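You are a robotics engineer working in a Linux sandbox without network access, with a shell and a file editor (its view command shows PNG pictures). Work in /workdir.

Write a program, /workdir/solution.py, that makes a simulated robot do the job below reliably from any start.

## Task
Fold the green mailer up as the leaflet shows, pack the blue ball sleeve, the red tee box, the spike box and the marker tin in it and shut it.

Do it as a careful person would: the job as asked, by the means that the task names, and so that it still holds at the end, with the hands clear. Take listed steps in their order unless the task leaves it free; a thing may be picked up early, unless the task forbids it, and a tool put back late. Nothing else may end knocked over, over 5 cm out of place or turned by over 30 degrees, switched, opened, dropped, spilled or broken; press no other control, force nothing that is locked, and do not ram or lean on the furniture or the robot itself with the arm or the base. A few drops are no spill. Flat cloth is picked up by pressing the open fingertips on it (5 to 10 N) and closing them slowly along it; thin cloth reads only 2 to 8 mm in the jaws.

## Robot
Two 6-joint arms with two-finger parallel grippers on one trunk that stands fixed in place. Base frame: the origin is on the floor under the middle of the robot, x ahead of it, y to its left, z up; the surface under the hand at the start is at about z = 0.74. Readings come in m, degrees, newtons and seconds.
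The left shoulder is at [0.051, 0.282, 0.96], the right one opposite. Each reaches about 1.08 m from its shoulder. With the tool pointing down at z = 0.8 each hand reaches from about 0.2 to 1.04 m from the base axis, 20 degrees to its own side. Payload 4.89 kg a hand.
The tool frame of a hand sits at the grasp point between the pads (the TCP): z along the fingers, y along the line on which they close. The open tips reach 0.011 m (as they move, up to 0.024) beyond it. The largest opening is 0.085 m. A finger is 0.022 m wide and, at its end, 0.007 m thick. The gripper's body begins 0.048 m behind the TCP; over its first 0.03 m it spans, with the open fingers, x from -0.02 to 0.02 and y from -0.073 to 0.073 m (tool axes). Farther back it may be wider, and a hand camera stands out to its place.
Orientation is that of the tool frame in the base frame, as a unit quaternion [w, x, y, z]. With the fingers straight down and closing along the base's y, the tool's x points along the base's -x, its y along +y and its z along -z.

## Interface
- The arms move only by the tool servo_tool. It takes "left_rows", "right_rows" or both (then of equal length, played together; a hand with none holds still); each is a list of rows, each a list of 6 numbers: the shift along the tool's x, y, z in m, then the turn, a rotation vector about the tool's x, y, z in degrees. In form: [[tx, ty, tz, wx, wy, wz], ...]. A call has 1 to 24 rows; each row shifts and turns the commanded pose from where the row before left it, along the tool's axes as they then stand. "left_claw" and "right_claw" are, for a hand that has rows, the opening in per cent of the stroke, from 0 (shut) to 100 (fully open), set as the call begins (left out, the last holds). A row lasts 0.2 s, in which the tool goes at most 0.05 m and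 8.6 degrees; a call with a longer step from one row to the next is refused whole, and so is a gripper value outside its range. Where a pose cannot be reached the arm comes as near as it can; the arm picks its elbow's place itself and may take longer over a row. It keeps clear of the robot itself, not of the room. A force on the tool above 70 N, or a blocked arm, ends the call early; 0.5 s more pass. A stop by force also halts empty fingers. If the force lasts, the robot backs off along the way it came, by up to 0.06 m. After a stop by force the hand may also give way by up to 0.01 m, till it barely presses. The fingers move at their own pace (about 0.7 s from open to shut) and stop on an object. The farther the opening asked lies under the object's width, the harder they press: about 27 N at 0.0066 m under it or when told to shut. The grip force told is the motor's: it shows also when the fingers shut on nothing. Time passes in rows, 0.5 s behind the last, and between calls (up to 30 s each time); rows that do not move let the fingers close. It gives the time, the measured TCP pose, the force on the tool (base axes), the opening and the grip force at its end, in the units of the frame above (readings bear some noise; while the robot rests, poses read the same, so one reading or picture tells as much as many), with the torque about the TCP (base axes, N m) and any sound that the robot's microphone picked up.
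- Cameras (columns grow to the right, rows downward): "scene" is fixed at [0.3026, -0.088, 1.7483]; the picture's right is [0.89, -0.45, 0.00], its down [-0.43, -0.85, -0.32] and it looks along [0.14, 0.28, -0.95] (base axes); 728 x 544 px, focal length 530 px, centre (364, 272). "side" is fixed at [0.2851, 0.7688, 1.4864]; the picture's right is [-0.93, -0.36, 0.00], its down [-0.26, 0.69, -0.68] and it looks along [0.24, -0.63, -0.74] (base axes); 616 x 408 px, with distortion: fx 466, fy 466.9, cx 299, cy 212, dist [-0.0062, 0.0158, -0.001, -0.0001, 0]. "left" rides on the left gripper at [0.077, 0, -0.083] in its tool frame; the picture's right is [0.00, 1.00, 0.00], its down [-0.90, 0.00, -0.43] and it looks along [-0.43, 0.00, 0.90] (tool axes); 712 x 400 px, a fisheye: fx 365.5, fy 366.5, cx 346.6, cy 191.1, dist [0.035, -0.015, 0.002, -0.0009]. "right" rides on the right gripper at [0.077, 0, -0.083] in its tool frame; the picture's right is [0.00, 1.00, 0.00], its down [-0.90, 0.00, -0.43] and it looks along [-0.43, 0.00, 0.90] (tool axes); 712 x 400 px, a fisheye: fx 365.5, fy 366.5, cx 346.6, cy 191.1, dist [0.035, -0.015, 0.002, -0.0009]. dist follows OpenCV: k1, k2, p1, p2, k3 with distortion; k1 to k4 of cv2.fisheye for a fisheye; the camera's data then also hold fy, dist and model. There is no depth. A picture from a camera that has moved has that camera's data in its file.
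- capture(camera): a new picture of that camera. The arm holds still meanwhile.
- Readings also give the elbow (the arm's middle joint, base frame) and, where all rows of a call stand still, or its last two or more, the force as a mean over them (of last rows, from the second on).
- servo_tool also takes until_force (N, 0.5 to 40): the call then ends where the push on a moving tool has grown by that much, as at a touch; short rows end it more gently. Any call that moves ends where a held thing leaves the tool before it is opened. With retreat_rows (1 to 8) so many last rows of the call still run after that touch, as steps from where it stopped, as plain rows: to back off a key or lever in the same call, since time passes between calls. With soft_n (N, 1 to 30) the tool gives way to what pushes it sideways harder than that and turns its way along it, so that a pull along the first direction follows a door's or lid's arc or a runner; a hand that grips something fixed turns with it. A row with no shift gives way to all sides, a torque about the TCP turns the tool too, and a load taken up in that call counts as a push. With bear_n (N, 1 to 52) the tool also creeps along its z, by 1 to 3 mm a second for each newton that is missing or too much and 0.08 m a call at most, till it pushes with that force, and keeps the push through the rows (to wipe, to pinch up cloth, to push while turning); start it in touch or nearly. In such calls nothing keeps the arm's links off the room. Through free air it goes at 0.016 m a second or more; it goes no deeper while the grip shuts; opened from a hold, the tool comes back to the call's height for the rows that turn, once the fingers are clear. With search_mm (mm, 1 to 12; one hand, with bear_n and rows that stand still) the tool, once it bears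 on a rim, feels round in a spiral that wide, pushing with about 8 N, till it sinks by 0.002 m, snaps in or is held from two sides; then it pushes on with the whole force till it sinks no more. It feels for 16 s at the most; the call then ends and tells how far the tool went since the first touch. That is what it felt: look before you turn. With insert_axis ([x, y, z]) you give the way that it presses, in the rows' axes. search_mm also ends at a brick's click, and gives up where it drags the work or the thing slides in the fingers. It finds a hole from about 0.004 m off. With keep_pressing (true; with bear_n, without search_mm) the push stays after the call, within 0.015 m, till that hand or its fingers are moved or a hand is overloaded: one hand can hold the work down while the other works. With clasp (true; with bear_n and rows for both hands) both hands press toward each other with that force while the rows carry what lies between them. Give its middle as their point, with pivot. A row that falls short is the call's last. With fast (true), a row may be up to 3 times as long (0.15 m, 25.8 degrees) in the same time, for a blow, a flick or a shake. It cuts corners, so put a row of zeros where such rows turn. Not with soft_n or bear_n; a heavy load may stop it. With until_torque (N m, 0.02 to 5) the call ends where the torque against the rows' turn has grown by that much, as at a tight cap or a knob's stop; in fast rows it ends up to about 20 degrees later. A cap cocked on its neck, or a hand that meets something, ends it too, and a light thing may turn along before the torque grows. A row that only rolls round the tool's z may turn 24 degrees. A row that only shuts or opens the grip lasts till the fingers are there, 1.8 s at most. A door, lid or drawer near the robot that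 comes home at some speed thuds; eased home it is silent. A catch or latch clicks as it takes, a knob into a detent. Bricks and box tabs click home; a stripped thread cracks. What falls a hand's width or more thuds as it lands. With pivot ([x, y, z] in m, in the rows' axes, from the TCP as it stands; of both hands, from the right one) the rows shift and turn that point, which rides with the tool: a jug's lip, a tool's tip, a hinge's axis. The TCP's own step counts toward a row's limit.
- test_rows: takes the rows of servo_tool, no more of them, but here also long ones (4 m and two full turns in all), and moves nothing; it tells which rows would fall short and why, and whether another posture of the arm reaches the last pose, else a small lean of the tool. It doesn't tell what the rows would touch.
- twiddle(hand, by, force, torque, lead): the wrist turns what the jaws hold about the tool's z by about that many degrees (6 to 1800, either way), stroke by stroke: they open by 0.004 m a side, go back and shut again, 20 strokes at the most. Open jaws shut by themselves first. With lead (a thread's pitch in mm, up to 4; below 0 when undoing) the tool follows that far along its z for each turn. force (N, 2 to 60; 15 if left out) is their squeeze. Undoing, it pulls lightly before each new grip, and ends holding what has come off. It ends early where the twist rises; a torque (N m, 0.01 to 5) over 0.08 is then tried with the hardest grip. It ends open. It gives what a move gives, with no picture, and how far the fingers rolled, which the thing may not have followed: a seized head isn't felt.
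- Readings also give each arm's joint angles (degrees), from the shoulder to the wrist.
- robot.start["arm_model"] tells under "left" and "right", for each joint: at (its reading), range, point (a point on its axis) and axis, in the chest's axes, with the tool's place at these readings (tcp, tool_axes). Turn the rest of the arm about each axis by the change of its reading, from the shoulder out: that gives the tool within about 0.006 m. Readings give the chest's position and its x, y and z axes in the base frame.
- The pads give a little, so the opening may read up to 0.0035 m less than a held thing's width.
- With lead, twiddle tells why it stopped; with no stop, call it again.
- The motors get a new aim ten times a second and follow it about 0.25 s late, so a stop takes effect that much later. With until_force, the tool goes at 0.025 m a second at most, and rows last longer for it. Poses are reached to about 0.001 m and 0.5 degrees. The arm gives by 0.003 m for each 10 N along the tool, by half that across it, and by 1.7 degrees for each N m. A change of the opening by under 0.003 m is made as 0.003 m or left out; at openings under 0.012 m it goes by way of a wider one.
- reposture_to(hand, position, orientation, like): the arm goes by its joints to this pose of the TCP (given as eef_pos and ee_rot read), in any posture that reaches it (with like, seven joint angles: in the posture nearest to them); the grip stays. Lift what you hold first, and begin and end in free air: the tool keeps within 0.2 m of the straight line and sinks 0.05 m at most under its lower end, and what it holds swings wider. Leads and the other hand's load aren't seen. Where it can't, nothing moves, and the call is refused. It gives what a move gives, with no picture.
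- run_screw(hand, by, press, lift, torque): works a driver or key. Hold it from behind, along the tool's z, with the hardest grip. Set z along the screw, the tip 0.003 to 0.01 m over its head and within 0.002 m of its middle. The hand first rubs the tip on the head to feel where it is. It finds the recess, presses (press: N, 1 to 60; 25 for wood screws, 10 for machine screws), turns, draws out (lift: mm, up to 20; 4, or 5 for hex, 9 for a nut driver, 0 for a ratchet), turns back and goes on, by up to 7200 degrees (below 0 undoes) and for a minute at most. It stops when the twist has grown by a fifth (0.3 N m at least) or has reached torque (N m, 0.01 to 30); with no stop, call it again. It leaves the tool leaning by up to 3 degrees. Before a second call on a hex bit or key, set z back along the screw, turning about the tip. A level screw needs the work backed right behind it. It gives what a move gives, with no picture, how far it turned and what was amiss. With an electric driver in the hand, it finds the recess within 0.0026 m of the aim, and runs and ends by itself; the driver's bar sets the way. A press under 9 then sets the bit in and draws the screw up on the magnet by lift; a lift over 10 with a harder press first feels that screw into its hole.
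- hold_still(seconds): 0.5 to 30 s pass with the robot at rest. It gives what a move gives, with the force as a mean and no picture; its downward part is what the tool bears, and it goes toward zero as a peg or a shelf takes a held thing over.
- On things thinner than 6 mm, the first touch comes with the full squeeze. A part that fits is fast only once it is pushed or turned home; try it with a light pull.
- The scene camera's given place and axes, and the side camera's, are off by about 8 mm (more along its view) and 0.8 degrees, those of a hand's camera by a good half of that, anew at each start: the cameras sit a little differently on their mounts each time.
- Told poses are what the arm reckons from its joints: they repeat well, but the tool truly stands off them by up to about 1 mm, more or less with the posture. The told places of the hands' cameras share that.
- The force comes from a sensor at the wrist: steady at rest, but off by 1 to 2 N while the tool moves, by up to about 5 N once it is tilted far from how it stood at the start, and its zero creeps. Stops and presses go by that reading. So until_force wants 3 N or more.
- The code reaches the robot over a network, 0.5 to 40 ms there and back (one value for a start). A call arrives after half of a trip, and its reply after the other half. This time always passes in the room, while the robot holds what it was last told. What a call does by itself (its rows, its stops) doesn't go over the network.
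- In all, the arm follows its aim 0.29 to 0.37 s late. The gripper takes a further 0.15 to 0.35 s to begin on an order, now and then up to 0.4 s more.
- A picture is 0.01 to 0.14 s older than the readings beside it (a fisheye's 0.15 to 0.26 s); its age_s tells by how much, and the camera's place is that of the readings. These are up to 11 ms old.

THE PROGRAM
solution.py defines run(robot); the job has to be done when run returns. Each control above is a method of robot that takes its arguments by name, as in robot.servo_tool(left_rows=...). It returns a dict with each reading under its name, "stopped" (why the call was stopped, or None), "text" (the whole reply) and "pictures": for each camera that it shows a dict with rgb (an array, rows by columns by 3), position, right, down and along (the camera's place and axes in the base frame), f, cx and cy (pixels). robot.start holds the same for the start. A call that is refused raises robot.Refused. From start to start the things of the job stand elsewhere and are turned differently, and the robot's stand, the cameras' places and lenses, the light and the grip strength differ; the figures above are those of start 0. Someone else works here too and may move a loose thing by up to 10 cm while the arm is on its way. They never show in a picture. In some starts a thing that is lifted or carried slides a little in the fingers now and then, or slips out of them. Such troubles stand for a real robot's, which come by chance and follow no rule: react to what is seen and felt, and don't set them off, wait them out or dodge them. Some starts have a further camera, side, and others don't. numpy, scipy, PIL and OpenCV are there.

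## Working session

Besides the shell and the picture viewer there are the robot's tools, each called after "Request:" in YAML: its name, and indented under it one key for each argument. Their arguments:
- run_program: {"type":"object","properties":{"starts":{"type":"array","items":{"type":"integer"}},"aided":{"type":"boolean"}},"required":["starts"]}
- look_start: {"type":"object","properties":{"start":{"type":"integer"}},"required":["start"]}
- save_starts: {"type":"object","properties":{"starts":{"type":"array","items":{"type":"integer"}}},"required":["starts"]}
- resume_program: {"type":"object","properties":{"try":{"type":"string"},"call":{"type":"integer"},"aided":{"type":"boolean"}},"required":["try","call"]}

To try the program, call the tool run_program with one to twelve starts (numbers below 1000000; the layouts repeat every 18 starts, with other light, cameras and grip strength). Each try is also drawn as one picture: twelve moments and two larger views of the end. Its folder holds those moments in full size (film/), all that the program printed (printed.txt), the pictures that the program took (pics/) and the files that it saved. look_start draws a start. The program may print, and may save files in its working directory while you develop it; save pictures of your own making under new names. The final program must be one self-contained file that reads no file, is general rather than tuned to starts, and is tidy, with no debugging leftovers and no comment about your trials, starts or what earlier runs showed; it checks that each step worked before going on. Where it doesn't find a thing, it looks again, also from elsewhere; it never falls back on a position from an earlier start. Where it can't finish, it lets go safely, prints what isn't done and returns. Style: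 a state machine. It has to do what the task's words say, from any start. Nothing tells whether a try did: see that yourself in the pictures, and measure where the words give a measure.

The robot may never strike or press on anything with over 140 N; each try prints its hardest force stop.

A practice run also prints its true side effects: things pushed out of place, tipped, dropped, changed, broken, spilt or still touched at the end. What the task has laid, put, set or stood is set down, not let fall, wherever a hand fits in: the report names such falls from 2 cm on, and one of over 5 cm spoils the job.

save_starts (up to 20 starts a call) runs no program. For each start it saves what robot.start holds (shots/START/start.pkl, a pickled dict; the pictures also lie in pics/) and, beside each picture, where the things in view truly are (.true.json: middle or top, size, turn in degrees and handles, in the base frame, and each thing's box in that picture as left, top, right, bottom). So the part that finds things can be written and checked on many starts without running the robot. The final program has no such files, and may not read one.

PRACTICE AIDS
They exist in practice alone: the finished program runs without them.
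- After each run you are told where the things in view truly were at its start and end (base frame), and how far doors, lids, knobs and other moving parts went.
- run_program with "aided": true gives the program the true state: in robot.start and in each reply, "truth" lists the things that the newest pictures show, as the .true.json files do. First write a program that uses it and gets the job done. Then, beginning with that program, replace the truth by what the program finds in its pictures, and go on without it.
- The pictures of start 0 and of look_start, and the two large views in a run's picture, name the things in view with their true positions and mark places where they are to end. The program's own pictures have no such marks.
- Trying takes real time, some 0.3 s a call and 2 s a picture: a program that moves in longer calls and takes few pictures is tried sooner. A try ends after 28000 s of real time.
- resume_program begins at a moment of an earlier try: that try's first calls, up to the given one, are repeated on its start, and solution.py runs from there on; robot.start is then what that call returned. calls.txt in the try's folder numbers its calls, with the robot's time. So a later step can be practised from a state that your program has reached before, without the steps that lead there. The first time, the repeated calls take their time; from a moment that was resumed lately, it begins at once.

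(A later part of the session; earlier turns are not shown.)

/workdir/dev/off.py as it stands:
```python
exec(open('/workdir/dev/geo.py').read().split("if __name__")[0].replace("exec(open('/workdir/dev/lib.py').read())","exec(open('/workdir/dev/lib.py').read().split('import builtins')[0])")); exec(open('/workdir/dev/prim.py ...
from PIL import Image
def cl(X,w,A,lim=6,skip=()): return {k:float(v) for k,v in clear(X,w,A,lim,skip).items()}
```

Request:
run_program:
  starts: [4,8]
  aided: true

```text
start 4: the program ran to its end; ended at 363 s after 161 calls; force stops 1, the hardest at 70 N; side effects: pz balls is still touched; picture: runs/042_start4/film.png
truly, at the start (base frame, m): green mailer middle [0.429, 0.252, 0.741], turned -90.0 degrees; blue ball sleeve middle [0.549, -0.045, 0.772], turned -19.0 degrees; green mailer inside top [0.433, 0.252, 0.743], turned -90.0 degrees; red tee box middle [0.524, -0.119, 0.76], turned -19.0 degrees; spike box middle [0.457, -0.178, 0.762], turned -19.0 degrees; marker tin middle [0.543, -0.207, 0.759], turned -19.0 degrees; prize goods board middle [0.524, -0.119, 0.744], turned -19.0 degrees; green mailer back wall middle [0.519, 0.252, 0.741], turned to -0.0 degrees (shut 90.0, open 0.0); green mailer right back ear middle [0.518, 0.13, 0.741], turned to 0.0 degrees (shut 90.0, open 0.0); green mailer lid middle [0.608, 0.253, 0.741], turned to -0.0 degrees (shut 90.0, open 0.0); green mailer right lid wing middle [0.608, 0.138, 0.741], turned to 0.0 degrees (shut 90.0, open 0.0); green mailer right outer wall middle [0.43, 0.118, 0.741], turned to -0.0 degrees (shut 90.0, open 0.0); green mailer right wall top middle [0.43, 0.081, 0.741], turned to 0.0 degrees (shut 90.0, open 0.0); green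 mailer left back ear middle [0.517, 0.375, 0.741], turned to 0.0 degrees (shut 90.0, open 0.0); green mailer tuck flap middle [0.692, 0.253, 0.741], turned to -0.0 degrees (shut 90.0, open 0.0); green mailer right inner wall middle [0.43, 0.044, 0.741], turned to 0.0 degrees (shut 90.0, open 0.0)
truly, at the end (base frame, m): green mailer middle [0.525, 0.18, 0.741], turned -77.0 degrees; blue ball sleeve middle [0.514, 0.178, 0.766], turned 97.0 degrees; green mailer inside top [0.529, 0.181, 0.743], turned -77.0 degrees; red tee box middle [0.524, -0.119, 0.76], turned -19.0 degrees; spike box middle [0.457, -0.178, 0.762], turned -19.0 degrees; marker tin middle [0.543, -0.207, 0.759], turned -19.0 degrees; green mailer left wall top middle [0.504, 0.275, 0.809], turned to 80.7 degrees (shut 90.0, open 0.0); green mailer front wall middle [0.47, 0.167, 0.775], turned to 90.2 degrees (shut 90.0, open 0.0); green mailer left outer wall middle [0.503, 0.278, 0.775], turned to 89.7 degrees (shut 90.0, open 0.0); green mailer left inner wall middle [0.505, 0.271, 0.777], turned to 98.6 degrees (shut 90.0, open 0.0); green mailer left front ear middle [0.474, 0.268, 0.774], turned to 89.7 degrees (shut 90.0, open 0.0); green mailer left back ear middle [0.534, 0.282, 0.773], turned to 89.5 degrees (shut 90.0, open 0.0); green mailer left lid wing middle [0.573, 0.308, 0.86], turned to 0.1 degrees (shut 90.0, open 0.0); green mailer back wall middle [0.58, 0.192, 0.775], turned to 90.5 degrees (shut 90.0, open 0.0); green mailer right front ear middle [0.517, 0.078, 0.774], turned to 89.6 degrees (shut 90.0, open 0.0); green mailer right wall top middle [0.547, 0.085, 0.809], turned to 81.7 degrees (shut 90.0, open 0.0)
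truly, parts that move: green mailer back wall turns from 90 (shut) to 0 (open) degrees: -0 at the start, -0 to 147.4 on the way, 90.5 at the end; green mailer right back ear turns from 90 (shut) to 0 (open) degrees: 0 at the start, -26.9 to 151.1 on the way, 89.5 at the end; green mailer lid turns from 90 (shut) to 0 (open) degrees: -0 at the start, -47.7 to 9.5 on the way, -20.5 at the end; green mailer right lid wing turns from 90 (shut) to 0 (open) degrees: 0 at the start, 0 to 0.2 on the way, 0.1 at the end; green mailer right outer wall turns from 90 (shut) to 0 (open) degrees: -0 at the start, -0.9 to 90.3 on the way, 89.6 at the end; green mailer right wall top turns from 90 (shut) to 0 (open) degrees: 0 at the start, -0.5 to 97.9 on the way, 81.7 at the end; green mailer left back ear turns from 90 (shut) to 0 (open) degrees: 0 at the start, -12 to 148.7 on the way, 89.5 at the end; green mailer tuck flap turns from 90 (shut) to 0 (open) degrees: -0 at the start, -40 to 93.9 on the way, 52.3 at the end

start 8: the program ran to its end; ended at 12 s after 8 calls; force stops 1, the hardest at 70 N; side effects: prize box is still touched; picture: runs/042_start8/film.png
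truly, at the start (base frame, m): green mailer middle [0.457, 0.269, 0.741], turned -91.0 degrees; blue ball sleeve middle [0.569, -0.134, 0.772], turned -97.0 degrees; green mailer inside top [0.461, 0.269, 0.743], turned -91.0 degrees; red tee box middle [0.491, -0.124, 0.76], turned -97.0 degrees; spike box middle [0.421, -0.07, 0.762], turned -97.0 degrees; marker tin middle [0.409, -0.16, 0.759], turned -97.0 degrees; green mailer left back ear middle [0.547, 0.39, 0.741], turned to 0.0 degrees (shut 90.0, open 0.0); green mailer back wall middle [0.547, 0.268, 0.741], turned to -0.0 degrees (shut 90.0, open 0.0); green mailer left outer wall middle [0.459, 0.404, 0.741], turned to -0.0 degrees (shut 90.0, open 0.0); green mailer left wall top middle [0.46, 0.44, 0.741], turned to 0.0 degrees (shut 90.0, open 0.0); green mailer left lid wing middle [0.637, 0.38, 0.741], turned to 0.0 degrees (shut 90.0, open 0.0); green mailer lid middle [0.635, 0.266, 0.741], turned to -0.0 degrees (shut 90.0, open 0.0); green mailer left inner wall middle [0.46, 0.477, 0.741], turned to 0.0 degrees (shut 90.0, open 0.0); green mailer left front ear middle [0.37, 0.393, 0.741], turned to -0.0 degrees (shut 90.0, open 0.0); green mailer front wall middle [0.367, 0.271, 0.741], turned to 0.0 degrees (shut 90.0, open 0.0); prize goods board middle [0.491, -0.124, 0.744], turned -97.0 degrees
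truly, at the end (base frame, m): green mailer middle [0.463, 0.27, 0.741], turned -91.0 degrees; blue ball sleeve middle [0.569, -0.134, 0.772], turned -97.0 degrees; green mailer inside top [0.467, 0.27, 0.743], turned -91.0 degrees; red tee box middle [0.491, -0.124, 0.76], turned -97.0 degrees; spike box middle [0.421, -0.07, 0.762], turned -97.0 degrees; marker tin middle [0.409, -0.16, 0.759], turned -97.0 degrees; green mailer front wall middle [0.373, 0.271, 0.742], turned to 0.0 degrees (shut 90.0, open 0.0); green mailer back wall middle [0.553, 0.269, 0.742], turned to 0.0 degrees (shut 90.0, open 0.0); green mailer right front ear middle [0.373, 0.148, 0.742], turned to 0.2 degrees (shut 90.0, open 0.0); green mailer right back ear middle [0.55, 0.146, 0.742], turned to 0.2 degrees (shut 90.0, open 0.0); green mailer right outer wall middle [0.461, 0.135, 0.742], turned to 0.1 degrees (shut 90.0, open 0.0); green mailer left back ear middle [0.553, 0.391, 0.742], turned to 0.0 degrees (shut 90.0, open 0.0); green mailer left outer wall middle [0.464, 0.404, 0.742], turned to 0.4 degrees (shut 90.0, open 0.0); green mailer lid middle [0.641, 0.268, 0.742], turned to -0.1 degrees (shut 90.0, open 0.0); green mailer left front ear middle [0.376, 0.393, 0.742], turned to 0.0 degrees (shut 90.0, open 0.0); green mailer right wall top middle [0.461, 0.099, 0.742], turned to -0.0 degrees (shut 90.0, open 0.0)
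truly, parts that move: green mailer left back ear turns from 90 (shut) to 0 (open) degrees: 0 at the start, 0 to 0 on the way, 0 at the end; green mailer back wall turns from 90 (shut) to 0 (open) degrees: -0 at the start, -0 to -0 on the way, 0 at the end; green mailer left outer wall turns from 90 (shut) to 0 (open) degrees: -0 at the start, -0 to 0.4 on the way, 0.4 at the end; green mailer left wall top turns from 90 (shut) to 0 (open) degrees: 0 at the start, 0 to 0 on the way, 0 at the end; green mailer left lid wing turns from 90 (shut) to 0 (open) degrees: 0 at the start, 0 to 0 on the way, 0 at the end; green mailer lid turns from 90 (shut) to 0 (open) degrees: -0 at the start, -0.1 to -0 on the way, -0.1 at the end; green mailer left inner wall turns from 90 (shut) to 0 (open) degrees: 0 at the start, 0 to 0 on the way, 0 at the end; green mailer left front ear turns from 90 (shut) to 0 (open) degrees: -0 at the start, -0 to -0 on the way, 0 at the end
```

```bash
cd /workdir/runs; for s in 4 8; do echo "== $s"; cat 042_start$s/log.txt | grep -v -E "edge|^#[0-9]+ (go|V[0-9])" | cut -c1-170 | tail -n 75; done
```

```text
== 4
#64 B off t184 R [150.7 -20.3 278.9] F[0.4 1.4 0. ] w0.0 g23 B=88 tuck=5 | 0 6 2 y1 t0 (l21)
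#65 cap scene B=88 F=90 tuck=5 eBL=88 eFL=94 | 0 6 2 y1 t0
===== sides 65
#67 l t189 L [-40.2  -2.5 110.1] F[ 1.6 -0.6 -0.7] w0.0 g23 R [257.9   0.  109.4] F[ 0.1 -0.   0.2] w0.0 g23 | 0 6 1 y1 t0
#69 press t192 L [-40.4  -3.    4.6] F[ 1.6 -2.3 16.6] w0.0 g19 eFR=95 | 0 0 1 y0 t0
#74 lift t200 R [242.7  -0.2  31.4] F[9.5 0.4 2.6] w0.0 g19 tR=13 iR=14 | -1 0 1 y0 t0 (l18)
#75 lift t201 R [219.7  -0.1  55.9] F[5.9 1.  5.4] w0.0 g19 tR=11 iR=47 | -2 0 1 y0 t0 (l18)
#76 free t202 R [261.1  -0.1  58.7] F[-0.4  0.5  0. ] w0.0 g23 tR=0 iR=19 | -2 0 1 y0 t0 (l17)
#77 ease t203 L [-41.5  -2.8   4.6] F[-0.9 -0.3 14.7] w0.0 g19 | -2 0 1 y0 t0
#78 p1a t206 R [178.1  -8.   81.5] F[2.5 0.3 0.4] w0.0 g19 oR=23 tR=13 iR=55 | -2 1 1 y0 t0 (l15)
#79 p1b t211 R [67.8 -8.  94.8] F[0.4 0.8 1.5] w0.0 g19 oR=86 iR=60 | -2 1 1 y0 t0 (l15)
#80 p1c t212 R [193.2  -7.8  89.5] F[-0.5  0.5  0.6] w0.0 g23 oR=44 tR=1 iR=31 | -2 1 1 y0 t0 (l15)
#81 p2 t217 R [92.6 -7.7 72.1] F[-0.6 -0.1 10.3] w0.0 g19 eBR=90 oR=89 tR=64 iR=46 | -2 1 1 y0 t0 (l14)
#82 deeper t217 R [92.7 -7.7 69.8] F[ 0.1 -0.4 11.9] w0.0 g20 tR=86 iR=36 | -2 1 1 y0 t0 (l15)
#83 wait t220 tR=90 iR=34 | -2 1 1 y0 t0 (l14) (r11)
#84 p2off t222 R [179.5  -7.6  76.1] F[-0.5  0.  -0.2] w0.0 g23 oR=49 tR=48 iR=32 | -2 1 1 y0 t0 (l15)
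#86 at t226 R [148.    0.6  73.4] F[ 1.4 -0.3 -1.5] w63.6 g0 | -2 1 1 y0 t0 (l15)
#87 in t229 R [79.7 -0.  49.7] F[2.9 0.2 0.1] w64.3 g2 oR=83 tR=61 iR=38 | -2 1 1 y0 t0 (l15)
#93 w17 t238 R [92.6 -0.  21. ] F[-1.4  1.1  5.7] w21.2 g18 tR=86 iR=81 | 0 1 1 y0 t0 (l15)
#94 w13 t239 R [94.3 -0.  21.3] F[-3.1 -0.2  6.5] w17.6 g19 tR=77 iR=93 | 0 1 1 y0 t0 (l15)
#95 w10 t241 R [97.8  0.3 18.5] F[1.  0.1 3.1] w9.6 g2 oR=90 tR=81 iR=100 | 0 1 1 y0 t0 (l15) heard: click, click
#96 shut t242 R [97.8  0.4 18.4] F[0.3 1.5 2.5] w9.6 g17 | 0 1 1 y0 t0 (l16)
#97 drag t244 R [97.7  0.4 18.4] F[ 2.8 -1.  15.5] w9.2 g17 | 0 1 1 y0 t0 (l15)
#98 open t246 R [97.8  0.2 18.6] F[-0.2  0.3 -0.2] w13.6 g0 | 0 1 1 y0 t0 (l15)
#101 grip t251 R [97.6  0.6 28.3] F[-0.3  0.1 -0.4] w9.6 g29 | 0 1 2 y0 t0
#108 lift t261 L [-240.1   -1.2   33.9] F[-9.1  0.2  3.6] w0.0 g19 tL=14 iL=15 | 2 1 2 y0 t0 (r8)
#109 lift t263 L [-218.4   -1.    58. ] F[-4.6  0.2  6. ] w0.0 g19 tL=11 iL=47 | 2 1 2 y0 t0 (r7)
#110 free t264 L [-261.4   -1.4   60.7] F[0.6 0.3 0.6] w0.0 g24 tL=-1 iL=18 | -1 1 2 y0 t0
#111 p1a t267 L [-177.1   -9.5   82.9] F[-1.8 -0.9  1.2] w0.0 g19 oL=23 tL=14 iL=58 | 0 1 2 y0 t0
#112 p1b t272 L [-67.2  -9.5  96.4] F[0.2 0.7 1.8] w0.0 g19 oL=88 tL=11 | 0 1 2 y0 t0
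#113 p1c t273 L [-192.1   -9.3   90. ] F[0.8 1.  0.7] w0.0 g24 oL=44 tL=1 iL=31 | 0 1 2 y0 t0
#114 p2 t277 L [-92.2  -8.2  72.4] F[0.9 0.1 9.8] w0.0 g19 eBL=90 oL=90 tL=53 iL=56 | 0 1 2 y0 t0
#115 deeper t278 L [-92.7  -8.2  69.6] F[ 0.5 -1.8 11.4] w0.0 g19 oL=88 tL=79 iL=39 | 0 1 2 y0 t0
#116 wait t281 tL=82 iL=38 | 0 1 2 y0 t0 (l11)
#117 p2off t283 L [-179.8   -9.3   77.7] F[1.3 0.3 0.7] w0.0 g23 oL=49 tL=43 iL=33 | 0 1 2 y0 t0
#119 at t287 L [-147.6   -1.1   74.9] F[ 1.2  2.1 -0.6] w63.6 g0 eBL=88 | -1 1 2 y0 t0
#120 in t290 L [-79.6  -0.8  51.1] F[-0.3  2.6 -0.2] w64.0 g1 oL=86 tL=56 iL=40 | 0 1 2 y0 t0
   STOP 123 stopped in row 2 (left hand): the held thing left the tool; the commanded pose is now the measured one
   STOP 127 stopped in row 2 (left hand): the held thing left the tool; the commanded pose is now the measured one
#127 w17 t300 L [-93.5   0.2  20. ] F[0.7 0.4 0.6] w18.8 g6 tL=80 iL=89 | 0 1 2 y0 t0 stopped in row 2 (left hand): the held thing left the tool; the commanded pose is no
#128 w17 t301 L [-93.6   0.4  20. ] F[ 0.9 -0.2  4.3] w18.8 g6 | -1 1 2 y0 t0
   STOP 129 stopped in row 2 (left hand): the held thing left the tool; the commanded pose is now the measured one
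#129 w13 t302 L [-96.2  -0.1  18.9] F[-0.7  0.9  2.2] w12.4 g1 tL=70 iL=108 | 0 1 2 y0 t0 (r3) stopped in row 2 (left hand): the held thing left the tool; the commanded p
#130 w13 t303 L [-96.3  -0.2  19. ] F[0.9 0.9 1. ] w12.4 g1 | 0 1 2 y0 t0
#131 w10 t305 L [-97.6   0.4  18.8] F[0.7 0.7 1.1] w9.2 g22 iL=109 | 0 1 2 y0 t0
   STOP 132 stopped in row 1 (left hand): the held thing left the tool; the commanded pose is now the measured one
#132 shut t305 L [-97.5   0.4  18.8] F[-0.4  1.1  0.1] w10.4 g1 tL=75 iL=104 | 0 1 2 y0 t0 stopped in row 1 (left hand): the held thing left the tool; the commanded pose 
#133 shut t306 L [-97.8   0.4  18.8] F[1.1 0.6 0.6] w9.2 g18 | 0 1 2 y0 t0
#134 drag t308 L [-97.8   0.4  18.7] F[-0.8 -2.3 17.3] w9.2 g17 tL=77 | 0 1 2 y0 t0
#135 open t310 L [-97.8   0.4  18.7] F[ 1.8 -0.   0.6] w14.4 g0 iL=102 | 0 1 2 y0 t0
#137 cap scene eBR=90 eFR=90 oL=90 oR=90 tL=77 tR=81 iL=102 iR=99 | 0 0 2 y0 t0
===== lidback 137
#139 slide t316 R [182.6  42.3  28.3] F[-0.4  0.4  0.5] w9.6 g28 B=88 F=90 tL? | 85 45 2 y-1 t0
#139 slid t316 tL? | -0 0 2 y-0 t0
#140 over t319 L [-30.1  57.5 209. ] F[1.  0.1 0.6] w60.4 g0 tuck=5 tL? iL? | -0 0 2 y-0 t0
#141 pinch t321 L [-30.3  57.5 203. ] F[0.8 1.  0.6] w2.7 g24 lid=2 tuck=2 tL? iL? | -0 0 1 y-0 t0
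#142 lidback t323 L [-30.6 124.3 158.1] F[2.8 3.7 7.8] w2.7 g24 lid=-47 tuck=93 tL? iL? | -0 -1 2 y-0 t0
#143 wait t330 tL? iL? | -0 -1 2 y-0 t0 (l7)
#144 ease t331 L [-30.9  89.4 190.5] F[-0.2  0.7  1. ] w2.7 g24 B=91 lid=-26 tuck=52 tL? iL? | -0 0 2 y-0 t0
#145 open t333 L [-30.8  88.7 192. ] F[ 1.1 -0.3 -1. ] w40.0 g0 tL? iL? | -0 0 2 y-0 t0
#146 off t334 L [-30.6  64.2 240.2] F[ 1.7 -1.1 -0.6] w40.0 g0 tL? iL? | -0 0 2 y-0 t0
#149 top press t339 L [-104.     0.3   67.1] F[ 0.4 -1.2 16.7] w0.0 g19 eBL=90 eFL=90 tL=80 iL=99 | -0 0 2 y-0 t0 heard: click, click
#152 cap scene eBL=90 eFL=90 eFR=90 oL=90 tL=80 tR=82 iL=99 iR=98 | -0 0 1 y-0 t0
===== pack 152
blue ball sleeve [0.135, 0.046, 0.046] [215.  59.  32.] 70.99999999999999
#153 at blue ball sleeve t345 R [215.7  58.8  37. ] F[-0.3  0.4  0.2] w64.3 g0 eBR=90 oR=90 | -0 0 1 y-0 t0 (l16)
#154 grip t347 R [215.7  58.6  33.2] F[-0.3  1.3  2.7] w45.2 g28 | -0 0 1 y-0 t0 (l15)
#155 over t353 R [ 0.2  0.1 34.1] F[ 0.   0.3 -1.3] w45.2 g28 B=91 F=90 | -1 10 1 y6 t0 (l17)
   STOP 156 stopped in row 3 (right hand): the force on the tool changed by as much as was asked; the commanded pose now lies on the row's line, as far along as the tool 
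#156 down t354 R [ 0.5 -0.4 27.8] F[-0.1  0.4  0.2] w45.2 g28 | -1 10 1 y6 t0 stopped in row 3 (right hand): the force on the tool changed by as much as was asked; the co
#157 open t356 R [ 0.5 -0.4 29. ] F[0.2 0.2 0.3] w51.6 g0 | -1 10 1 y6 t0
#159 behind t361 R [ -0.1 -35.6  58. ] F[12.6 -2.3 52.2] w0.0 g19 | -3 10 1 y5 t0 (l4)
#160 push t362 R [-2.3 -5.  57. ] F[  5.7 -18.7  50.1] w0.0 g19 F=91 | -13 36 1 y13 t0 (l8)
   STOP 161 stopped in row 2 (right hand): the force on the tool passed its limit at 70 N (the readings are from after the stop); the commanded pose is now the measured o
#161 ABORT t363 L [-106.4    1.2   69.5] F[1.6 0.2 1.2] w0.0 g23 R [-1.  -1.3 48.3] F[ 3.8 -0.1  9. ] w0.0 g19 | -10 35 1 y13 t0 stopped in row 2 (right hand): the force 
== 8
===== walls 0
#3 press t7 L [15.  21.9  7.9] F[ 1.5 -8.7 40.3] w0.0 g21 | 0 0 1 y0 t0
   STOP 8 stopped in row 1 (left hand): the force on the tool passed its limit at 70 N (the readings are from after the stop); the commanded pose is now the measured one
#8 ABORT t12 L [13.5 26.9  8.3] F[ 0.4 -0.8  4.7] w0.0 g25 R [  27.5 -129.8    1.5] F[ 0.  -0.9  0.4] w0.0 g25 | -1 6 1 y0 t0 stopped in row 1 (left hand): the force on t
```

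```bash
cd /workdir/dev; ls -la; wc -l lib.py model.py prim.py side.py e21.py geo.py mock.py t4.py off.py cam.py; cat lib.py
```

```text
total 252
drwxr-xr-x 2 agent agent  4096 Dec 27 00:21 .
drwxr-xr-x 9 agent agent  4096 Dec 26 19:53 ..
-rw-r--r-- 1 agent agent   897 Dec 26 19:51 cam.py
-rw-r--r-- 1 agent agent   904 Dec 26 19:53 e1.py
-rw-r--r-- 1 agent agent  2571 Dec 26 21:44 e10.py
-rw-r--r-- 1 agent agent   364 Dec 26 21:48 e11.py
-rw-r--r-- 1 agent agent  3001 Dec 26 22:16 e12.py
-rw-r--r-- 1 agent agent   284 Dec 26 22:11 e13.py
-rw-r--r-- 1 agent agent  2395 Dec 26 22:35 e14.py
-rw-r--r-- 1 agent agent   879 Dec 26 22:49 e15.py
-rw-r--r-- 1 agent agent  3591 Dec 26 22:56 e16.py
-rw-r--r-- 1 agent agent  2066 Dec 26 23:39 e17.py
-rw-r--r-- 1 agent agent  1768 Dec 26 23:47 e18.py
-rw-r--r-- 1 agent agent  2496 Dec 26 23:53 e19.py
-rw-r--r-- 1 agent agent  1282 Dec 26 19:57 e2.py
-rw-r--r-- 1 agent agent  2864 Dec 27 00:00 e20.py
-rw-r--r-- 1 agent agent 12113 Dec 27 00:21 e21.py
-rw-r--r-- 1 agent agent  1569 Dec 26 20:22 e3.py
-rw-r--r-- 1 agent agent  1734 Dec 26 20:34 e4.py
-rw-r--r-- 1 agent agent  2452 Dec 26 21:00 e5.py
-rw-r--r-- 1 agent agent   510 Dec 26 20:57 e6.py
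-rw-r--r-- 1 agent agent   120 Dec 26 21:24 e7.py
-rw-r--r-- 1 agent agent  1292 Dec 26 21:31 e8.py
-rw-r--r-- 1 agent agent   953 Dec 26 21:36 e9.py
-rw-r--r-- 1 agent agent  1175 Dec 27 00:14 ear_s2.py
-rw-r--r-- 1 agent agent  1196 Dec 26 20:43 ear_search.py
-rw-r--r-- 1 agent agent   640 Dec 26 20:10 film.py
-rw-r--r-- 1 agent agent  5090 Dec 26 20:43 geo.py
-rw-r--r-- 1 agent agent 65050 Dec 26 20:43 layouts.pkl
-rw-r--r-- 1 agent agent  6172 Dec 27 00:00 lib.py
-rwxr-xr-x 1 agent agent   147 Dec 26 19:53 mk.sh
-rw-r--r-- 1 agent agent  1767 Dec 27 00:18 mock.py
-rw-r--r-- 1 agent agent  1517 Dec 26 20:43 model.py
-rw-r--r-- 1 agent agent   929 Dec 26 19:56 mont.py
-rw-r--r-- 1 agent agent   386 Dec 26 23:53 off.py
-rw-r--r-- 1 agent agent  9726 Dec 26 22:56 prim.py
-rw-r--r-- 1 agent agent  1987 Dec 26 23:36 side.py
-rw-r--r-- 1 agent agent   887 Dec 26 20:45 t1.py
-rw-r--r-- 1 agent agent   687 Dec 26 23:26 t2.py
-rw-r--r-- 1 agent agent   822 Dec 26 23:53 t3.py
-rw-r--r-- 1 agent agent  1911 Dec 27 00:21 t4.py
-rw-r--r-- 1 agent agent  1574 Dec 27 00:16 wing_s.py
  110 lib.py
   27 model.py
  192 prim.py
   38 side.py
  202 e21.py
   94 geo.py
   32 mock.py
   37 t4.py
    3 off.py
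   23 cam.py
  758 total
import numpy as np, time, json, pickle, os
from scipy.spatial.transform import Rotation as Rot
np.set_printoptions(precision=1,suppress=True,linewidth=200)
def quat_R(q): return Rot.from_quat([q[1],q[2],q[3],q[0]]).as_matrix()
def rot(ax,d):
    ax=np.array(ax,float); return Rot.from_rotvec(ax/np.linalg.norm(ax)*d,degrees=True).as_matrix()
def Rz(d): return rot([0,0,1],d)
def Ry(d): return rot([0,1,0],d)
def Rx(d): return rot([1,0,0],d)
def T(R=np.eye(3),p=(0,0,0)):
    M=np.eye(4); M[:3,:3]=R; M[:3,3]=p; return M
def inv(M): return T(M[:3,:3].T,-M[:3,:3].T@M[:3,3])
def lerp(A,B,s):
    w=Rot.from_matrix(A[:3,:3].T@B[:3,:3]).as_rotvec()
    return T(A[:3,:3]@Rot.from_rotvec(w*s).as_matrix(),A[:3,3]*(1-s)+B[:3,3]*s)
def dist(A,B):
    return np.linalg.norm(A[:3,3]-B[:3,3]), np.degrees(Rot.from_matrix(A[:3,:3].T@B[:3,:3]).magnitude())
def reach(w):  # mm beyond the TCP at opening w mm
    return 24-(56.9-np.sqrt(57.15**2-(w/2-5.4)**2))
def ori(cam,lean=0,toward=0):
    """fingers down, camera side (tool x) at azimuth cam; wrist leaned by `lean` toward azimuth `toward` (mailer frame)"""
    R=Rz(cam)@np.diag([1.,-1,-1])
    a=np.radians(toward)
    return rot([-np.sin(a),np.cos(a),0],lean)@R
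def tip(p,R,at=(0,0),w=0):
    """TCP pose (mm, mailer frame) that puts tip point `at` (tool x,y) at p"""
    return T(R,np.array(p,float)-R@np.array([at[0],at[1],reach(w)]))
def low(R,w=0):
    """height of tip centre over lowest tip corner"""
    return abs(R[2,0])*11+abs(R[2,1])*(w/2+7)
SH={'back wall':'B','front wall':'F','lid':'lid','tuck flap':'tuck','left lid wing':'wL','right lid wing':'wR','left back ear':'eBL','right back ear':'eBR','left front ear':'eFL','right front ear':'eFR','left outer wall':'oL','right outer wall':'oR','left wall top':'tL','right wall top':'tR','left inner wall':'iL','right inner wall':'iR'}
HANDS=('left','right')
class Bot:
    def __init__(s,robot):
        s.robot=robot; s.r=robot.start; s.truth={}; s.note(s.r)
        s.cmd={h:s.meas(h) for h in HANDS}
        s.M=np.eye(4); s.n=0; s.watch=[]; s.last={}
        s.sync()
    def note(s,r):
        s.now={t['name']:t for t in r.get('truth',[])}
        s.truth.update(s.now)
    def sync(s):
        t=s.truth.get('green mailer')
        if t: s.M=T(Rz(t['yaw']),[t['centre'][0]*1000,t['centre'][1]*1000,740])
    def meas(s,h): return T(quat_R(s.r[h+'_ee_rot']),np.array(s.r[h+'_eef_pos'])*1000)
    def cur(s,h): return inv(s.M)@s.cmd[h]
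    def act(s,h): return inv(s.M)@s.meas(h)
    def tipnow(s,h,at=(0,0)):
        return (s.act(h)@np.array([at[0],at[1],reach(s.r[h+'_gripper_width']*1000),1]))[:3]
    def force(s,h): return s.M[:3,:3].T@np.array(s.r[h+'_contact_force'])
    def angles(s):
        o=[]
        for n,k in SH.items():
            t=s.now.get('green mailer '+n)
            if t and abs(t['now']-s.last.get(k,0))>=1.5: o.append('%s=%.0f'%(k,t['now'])); s.last[k]=t['now']
            if not t and k in s.watch: o.append(k+'?')
        t=s.now.get('green mailer')
        if t:
            p=(inv(s.M)@np.append(np.array(t['centre'])*1000,1))[:3]
            o.append('| %.0f %.0f %.0f y%.0f t%s'%(*p,t['yaw']-np.degrees(np.arctan2(s.M[1,0],s.M[0,0])),t.get('tilt')))
        return ' '.join(o)
    def log(s,tag,hs=HANDS):
        x=[l for l in s.r['text'].split('\n') if not l.startswith(('t:','left_','right_','chest','left joints','right joints','stops so'))]
        x=['(%s%.0f)'%(h[0],np.linalg.norm(s.force(h))) for h in HANDS if h not in hs and np.linalg.norm(s.force(h))>2.5]+x
        print('#%d'%s.n,tag,'t%.0f'%s.r['t'],*['%s %s F%s w%.1f g%.0f'%(h[0].upper(),s.tipnow(h),s.force(h),s.r[h+'_gripper_width']*1000,s.r[h+'_finger_force']) for h in hs],s.angles(),*[l[:160] for l in x],flush=True)
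    def move(s,left=None,right=None,lw=None,rw=None,step=40,turn=8,tag='',hold=0,**kw):
        P={h:([p] if isinstance(p,np.ndarray) else list(p)) for h,p in (('left',left),('right',right)) if p is not None}
        for h,w in (('left',lw),('right',rw)):
            if w is not None and h not in P: P[h]=[s.cur(h)]
        n=max(len(p) for p in P.values())
        for h in P: P[h]=[s.cmd[h]]+[s.M@p for p in P[h]]+[s.M@P[h][-1]]*(n-len(P[h]))
        Q={h:[] for h in P}
        for i in range(n):
            k=int(max([1]+[np.ceil(max(d/step,a/turn)-1e-6) for d,a in (dist(P[h][i],P[h][i+1]) for h in P)]))
            for h in P: Q[h]+=[lerp(P[h][i],P[h][i+1],(j+1)/k) for j in range(k)]
        for h in P: Q[h]+=[Q[h][-1]]*hold
        N=len(next(iter(Q.values())))
        for i in range(0,N,24):
            a={}
            for h in Q:
                rows=[];A=s.cmd[h]
                for B in Q[h][i:i+24]:
                    D=inv(A)@B; A=B
                    rows.append([float(x) for x in list(D[:3,3]/1000)+list(Rot.from_matrix(D[:3,:3]).as_rotvec(degrees=True))])
                a[h+'_rows']=rows; s.cmd[h]=A
                w=lw if h=='left' else rw
                if w is not None and i==0: a[h+'_claw']=float(np.clip(w/85*100,0,100))
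            s.r=s.robot.servo_tool(**a,**kw); s.n+=1; s.note(s.r)
            if s.r['stopped'] or 'out of reach' in s.r['text']:
                print('   STOP',s.n,s.r['stopped'])
                for h in Q: s.cmd[h]=s.meas(h)
                break
        if tag is not None: s.log(tag,list(P))
        if getattr(s,'strict',0) and ('out of reach' in s.r['text'] or 'passed its limit' in s.r['text']): s.log('ABORT'); raise SystemExit
        return s.r['stopped']
    def wait(s,t,tag='wait'):
        s.r=s.robot.hold_still(seconds=t); s.n+=1; s.note(s.r); s.log(tag,[])
    def cap(s,*cams):
        for c in cams:
            r=s.robot.capture(camera=c); s.n+=1; s.note(r); print('#%d'%s.n,'cap',c,s.angles(),flush=True)
        return r['pictures'][c]
    def shift(s,h,d):
        A=s.cur(h); A[:3,3]+=d; return A
    def drift(s):
        for h in HANDS: print('  drift',h,(s.meas(h)-s.cmd[h])[:3,3],'%.2f'%dist(s.meas(h),s.cmd[h])[1],np.array(s.r[h+'_joint angles']))
import builtins
def print(*a,**k):
    k.pop('flush',None)
    with open('log.txt','a') as f: builtins.print(*a,file=f,**k)
def start_no(): return int(os.getcwd().split('start')[-1].split('_')[0])
```

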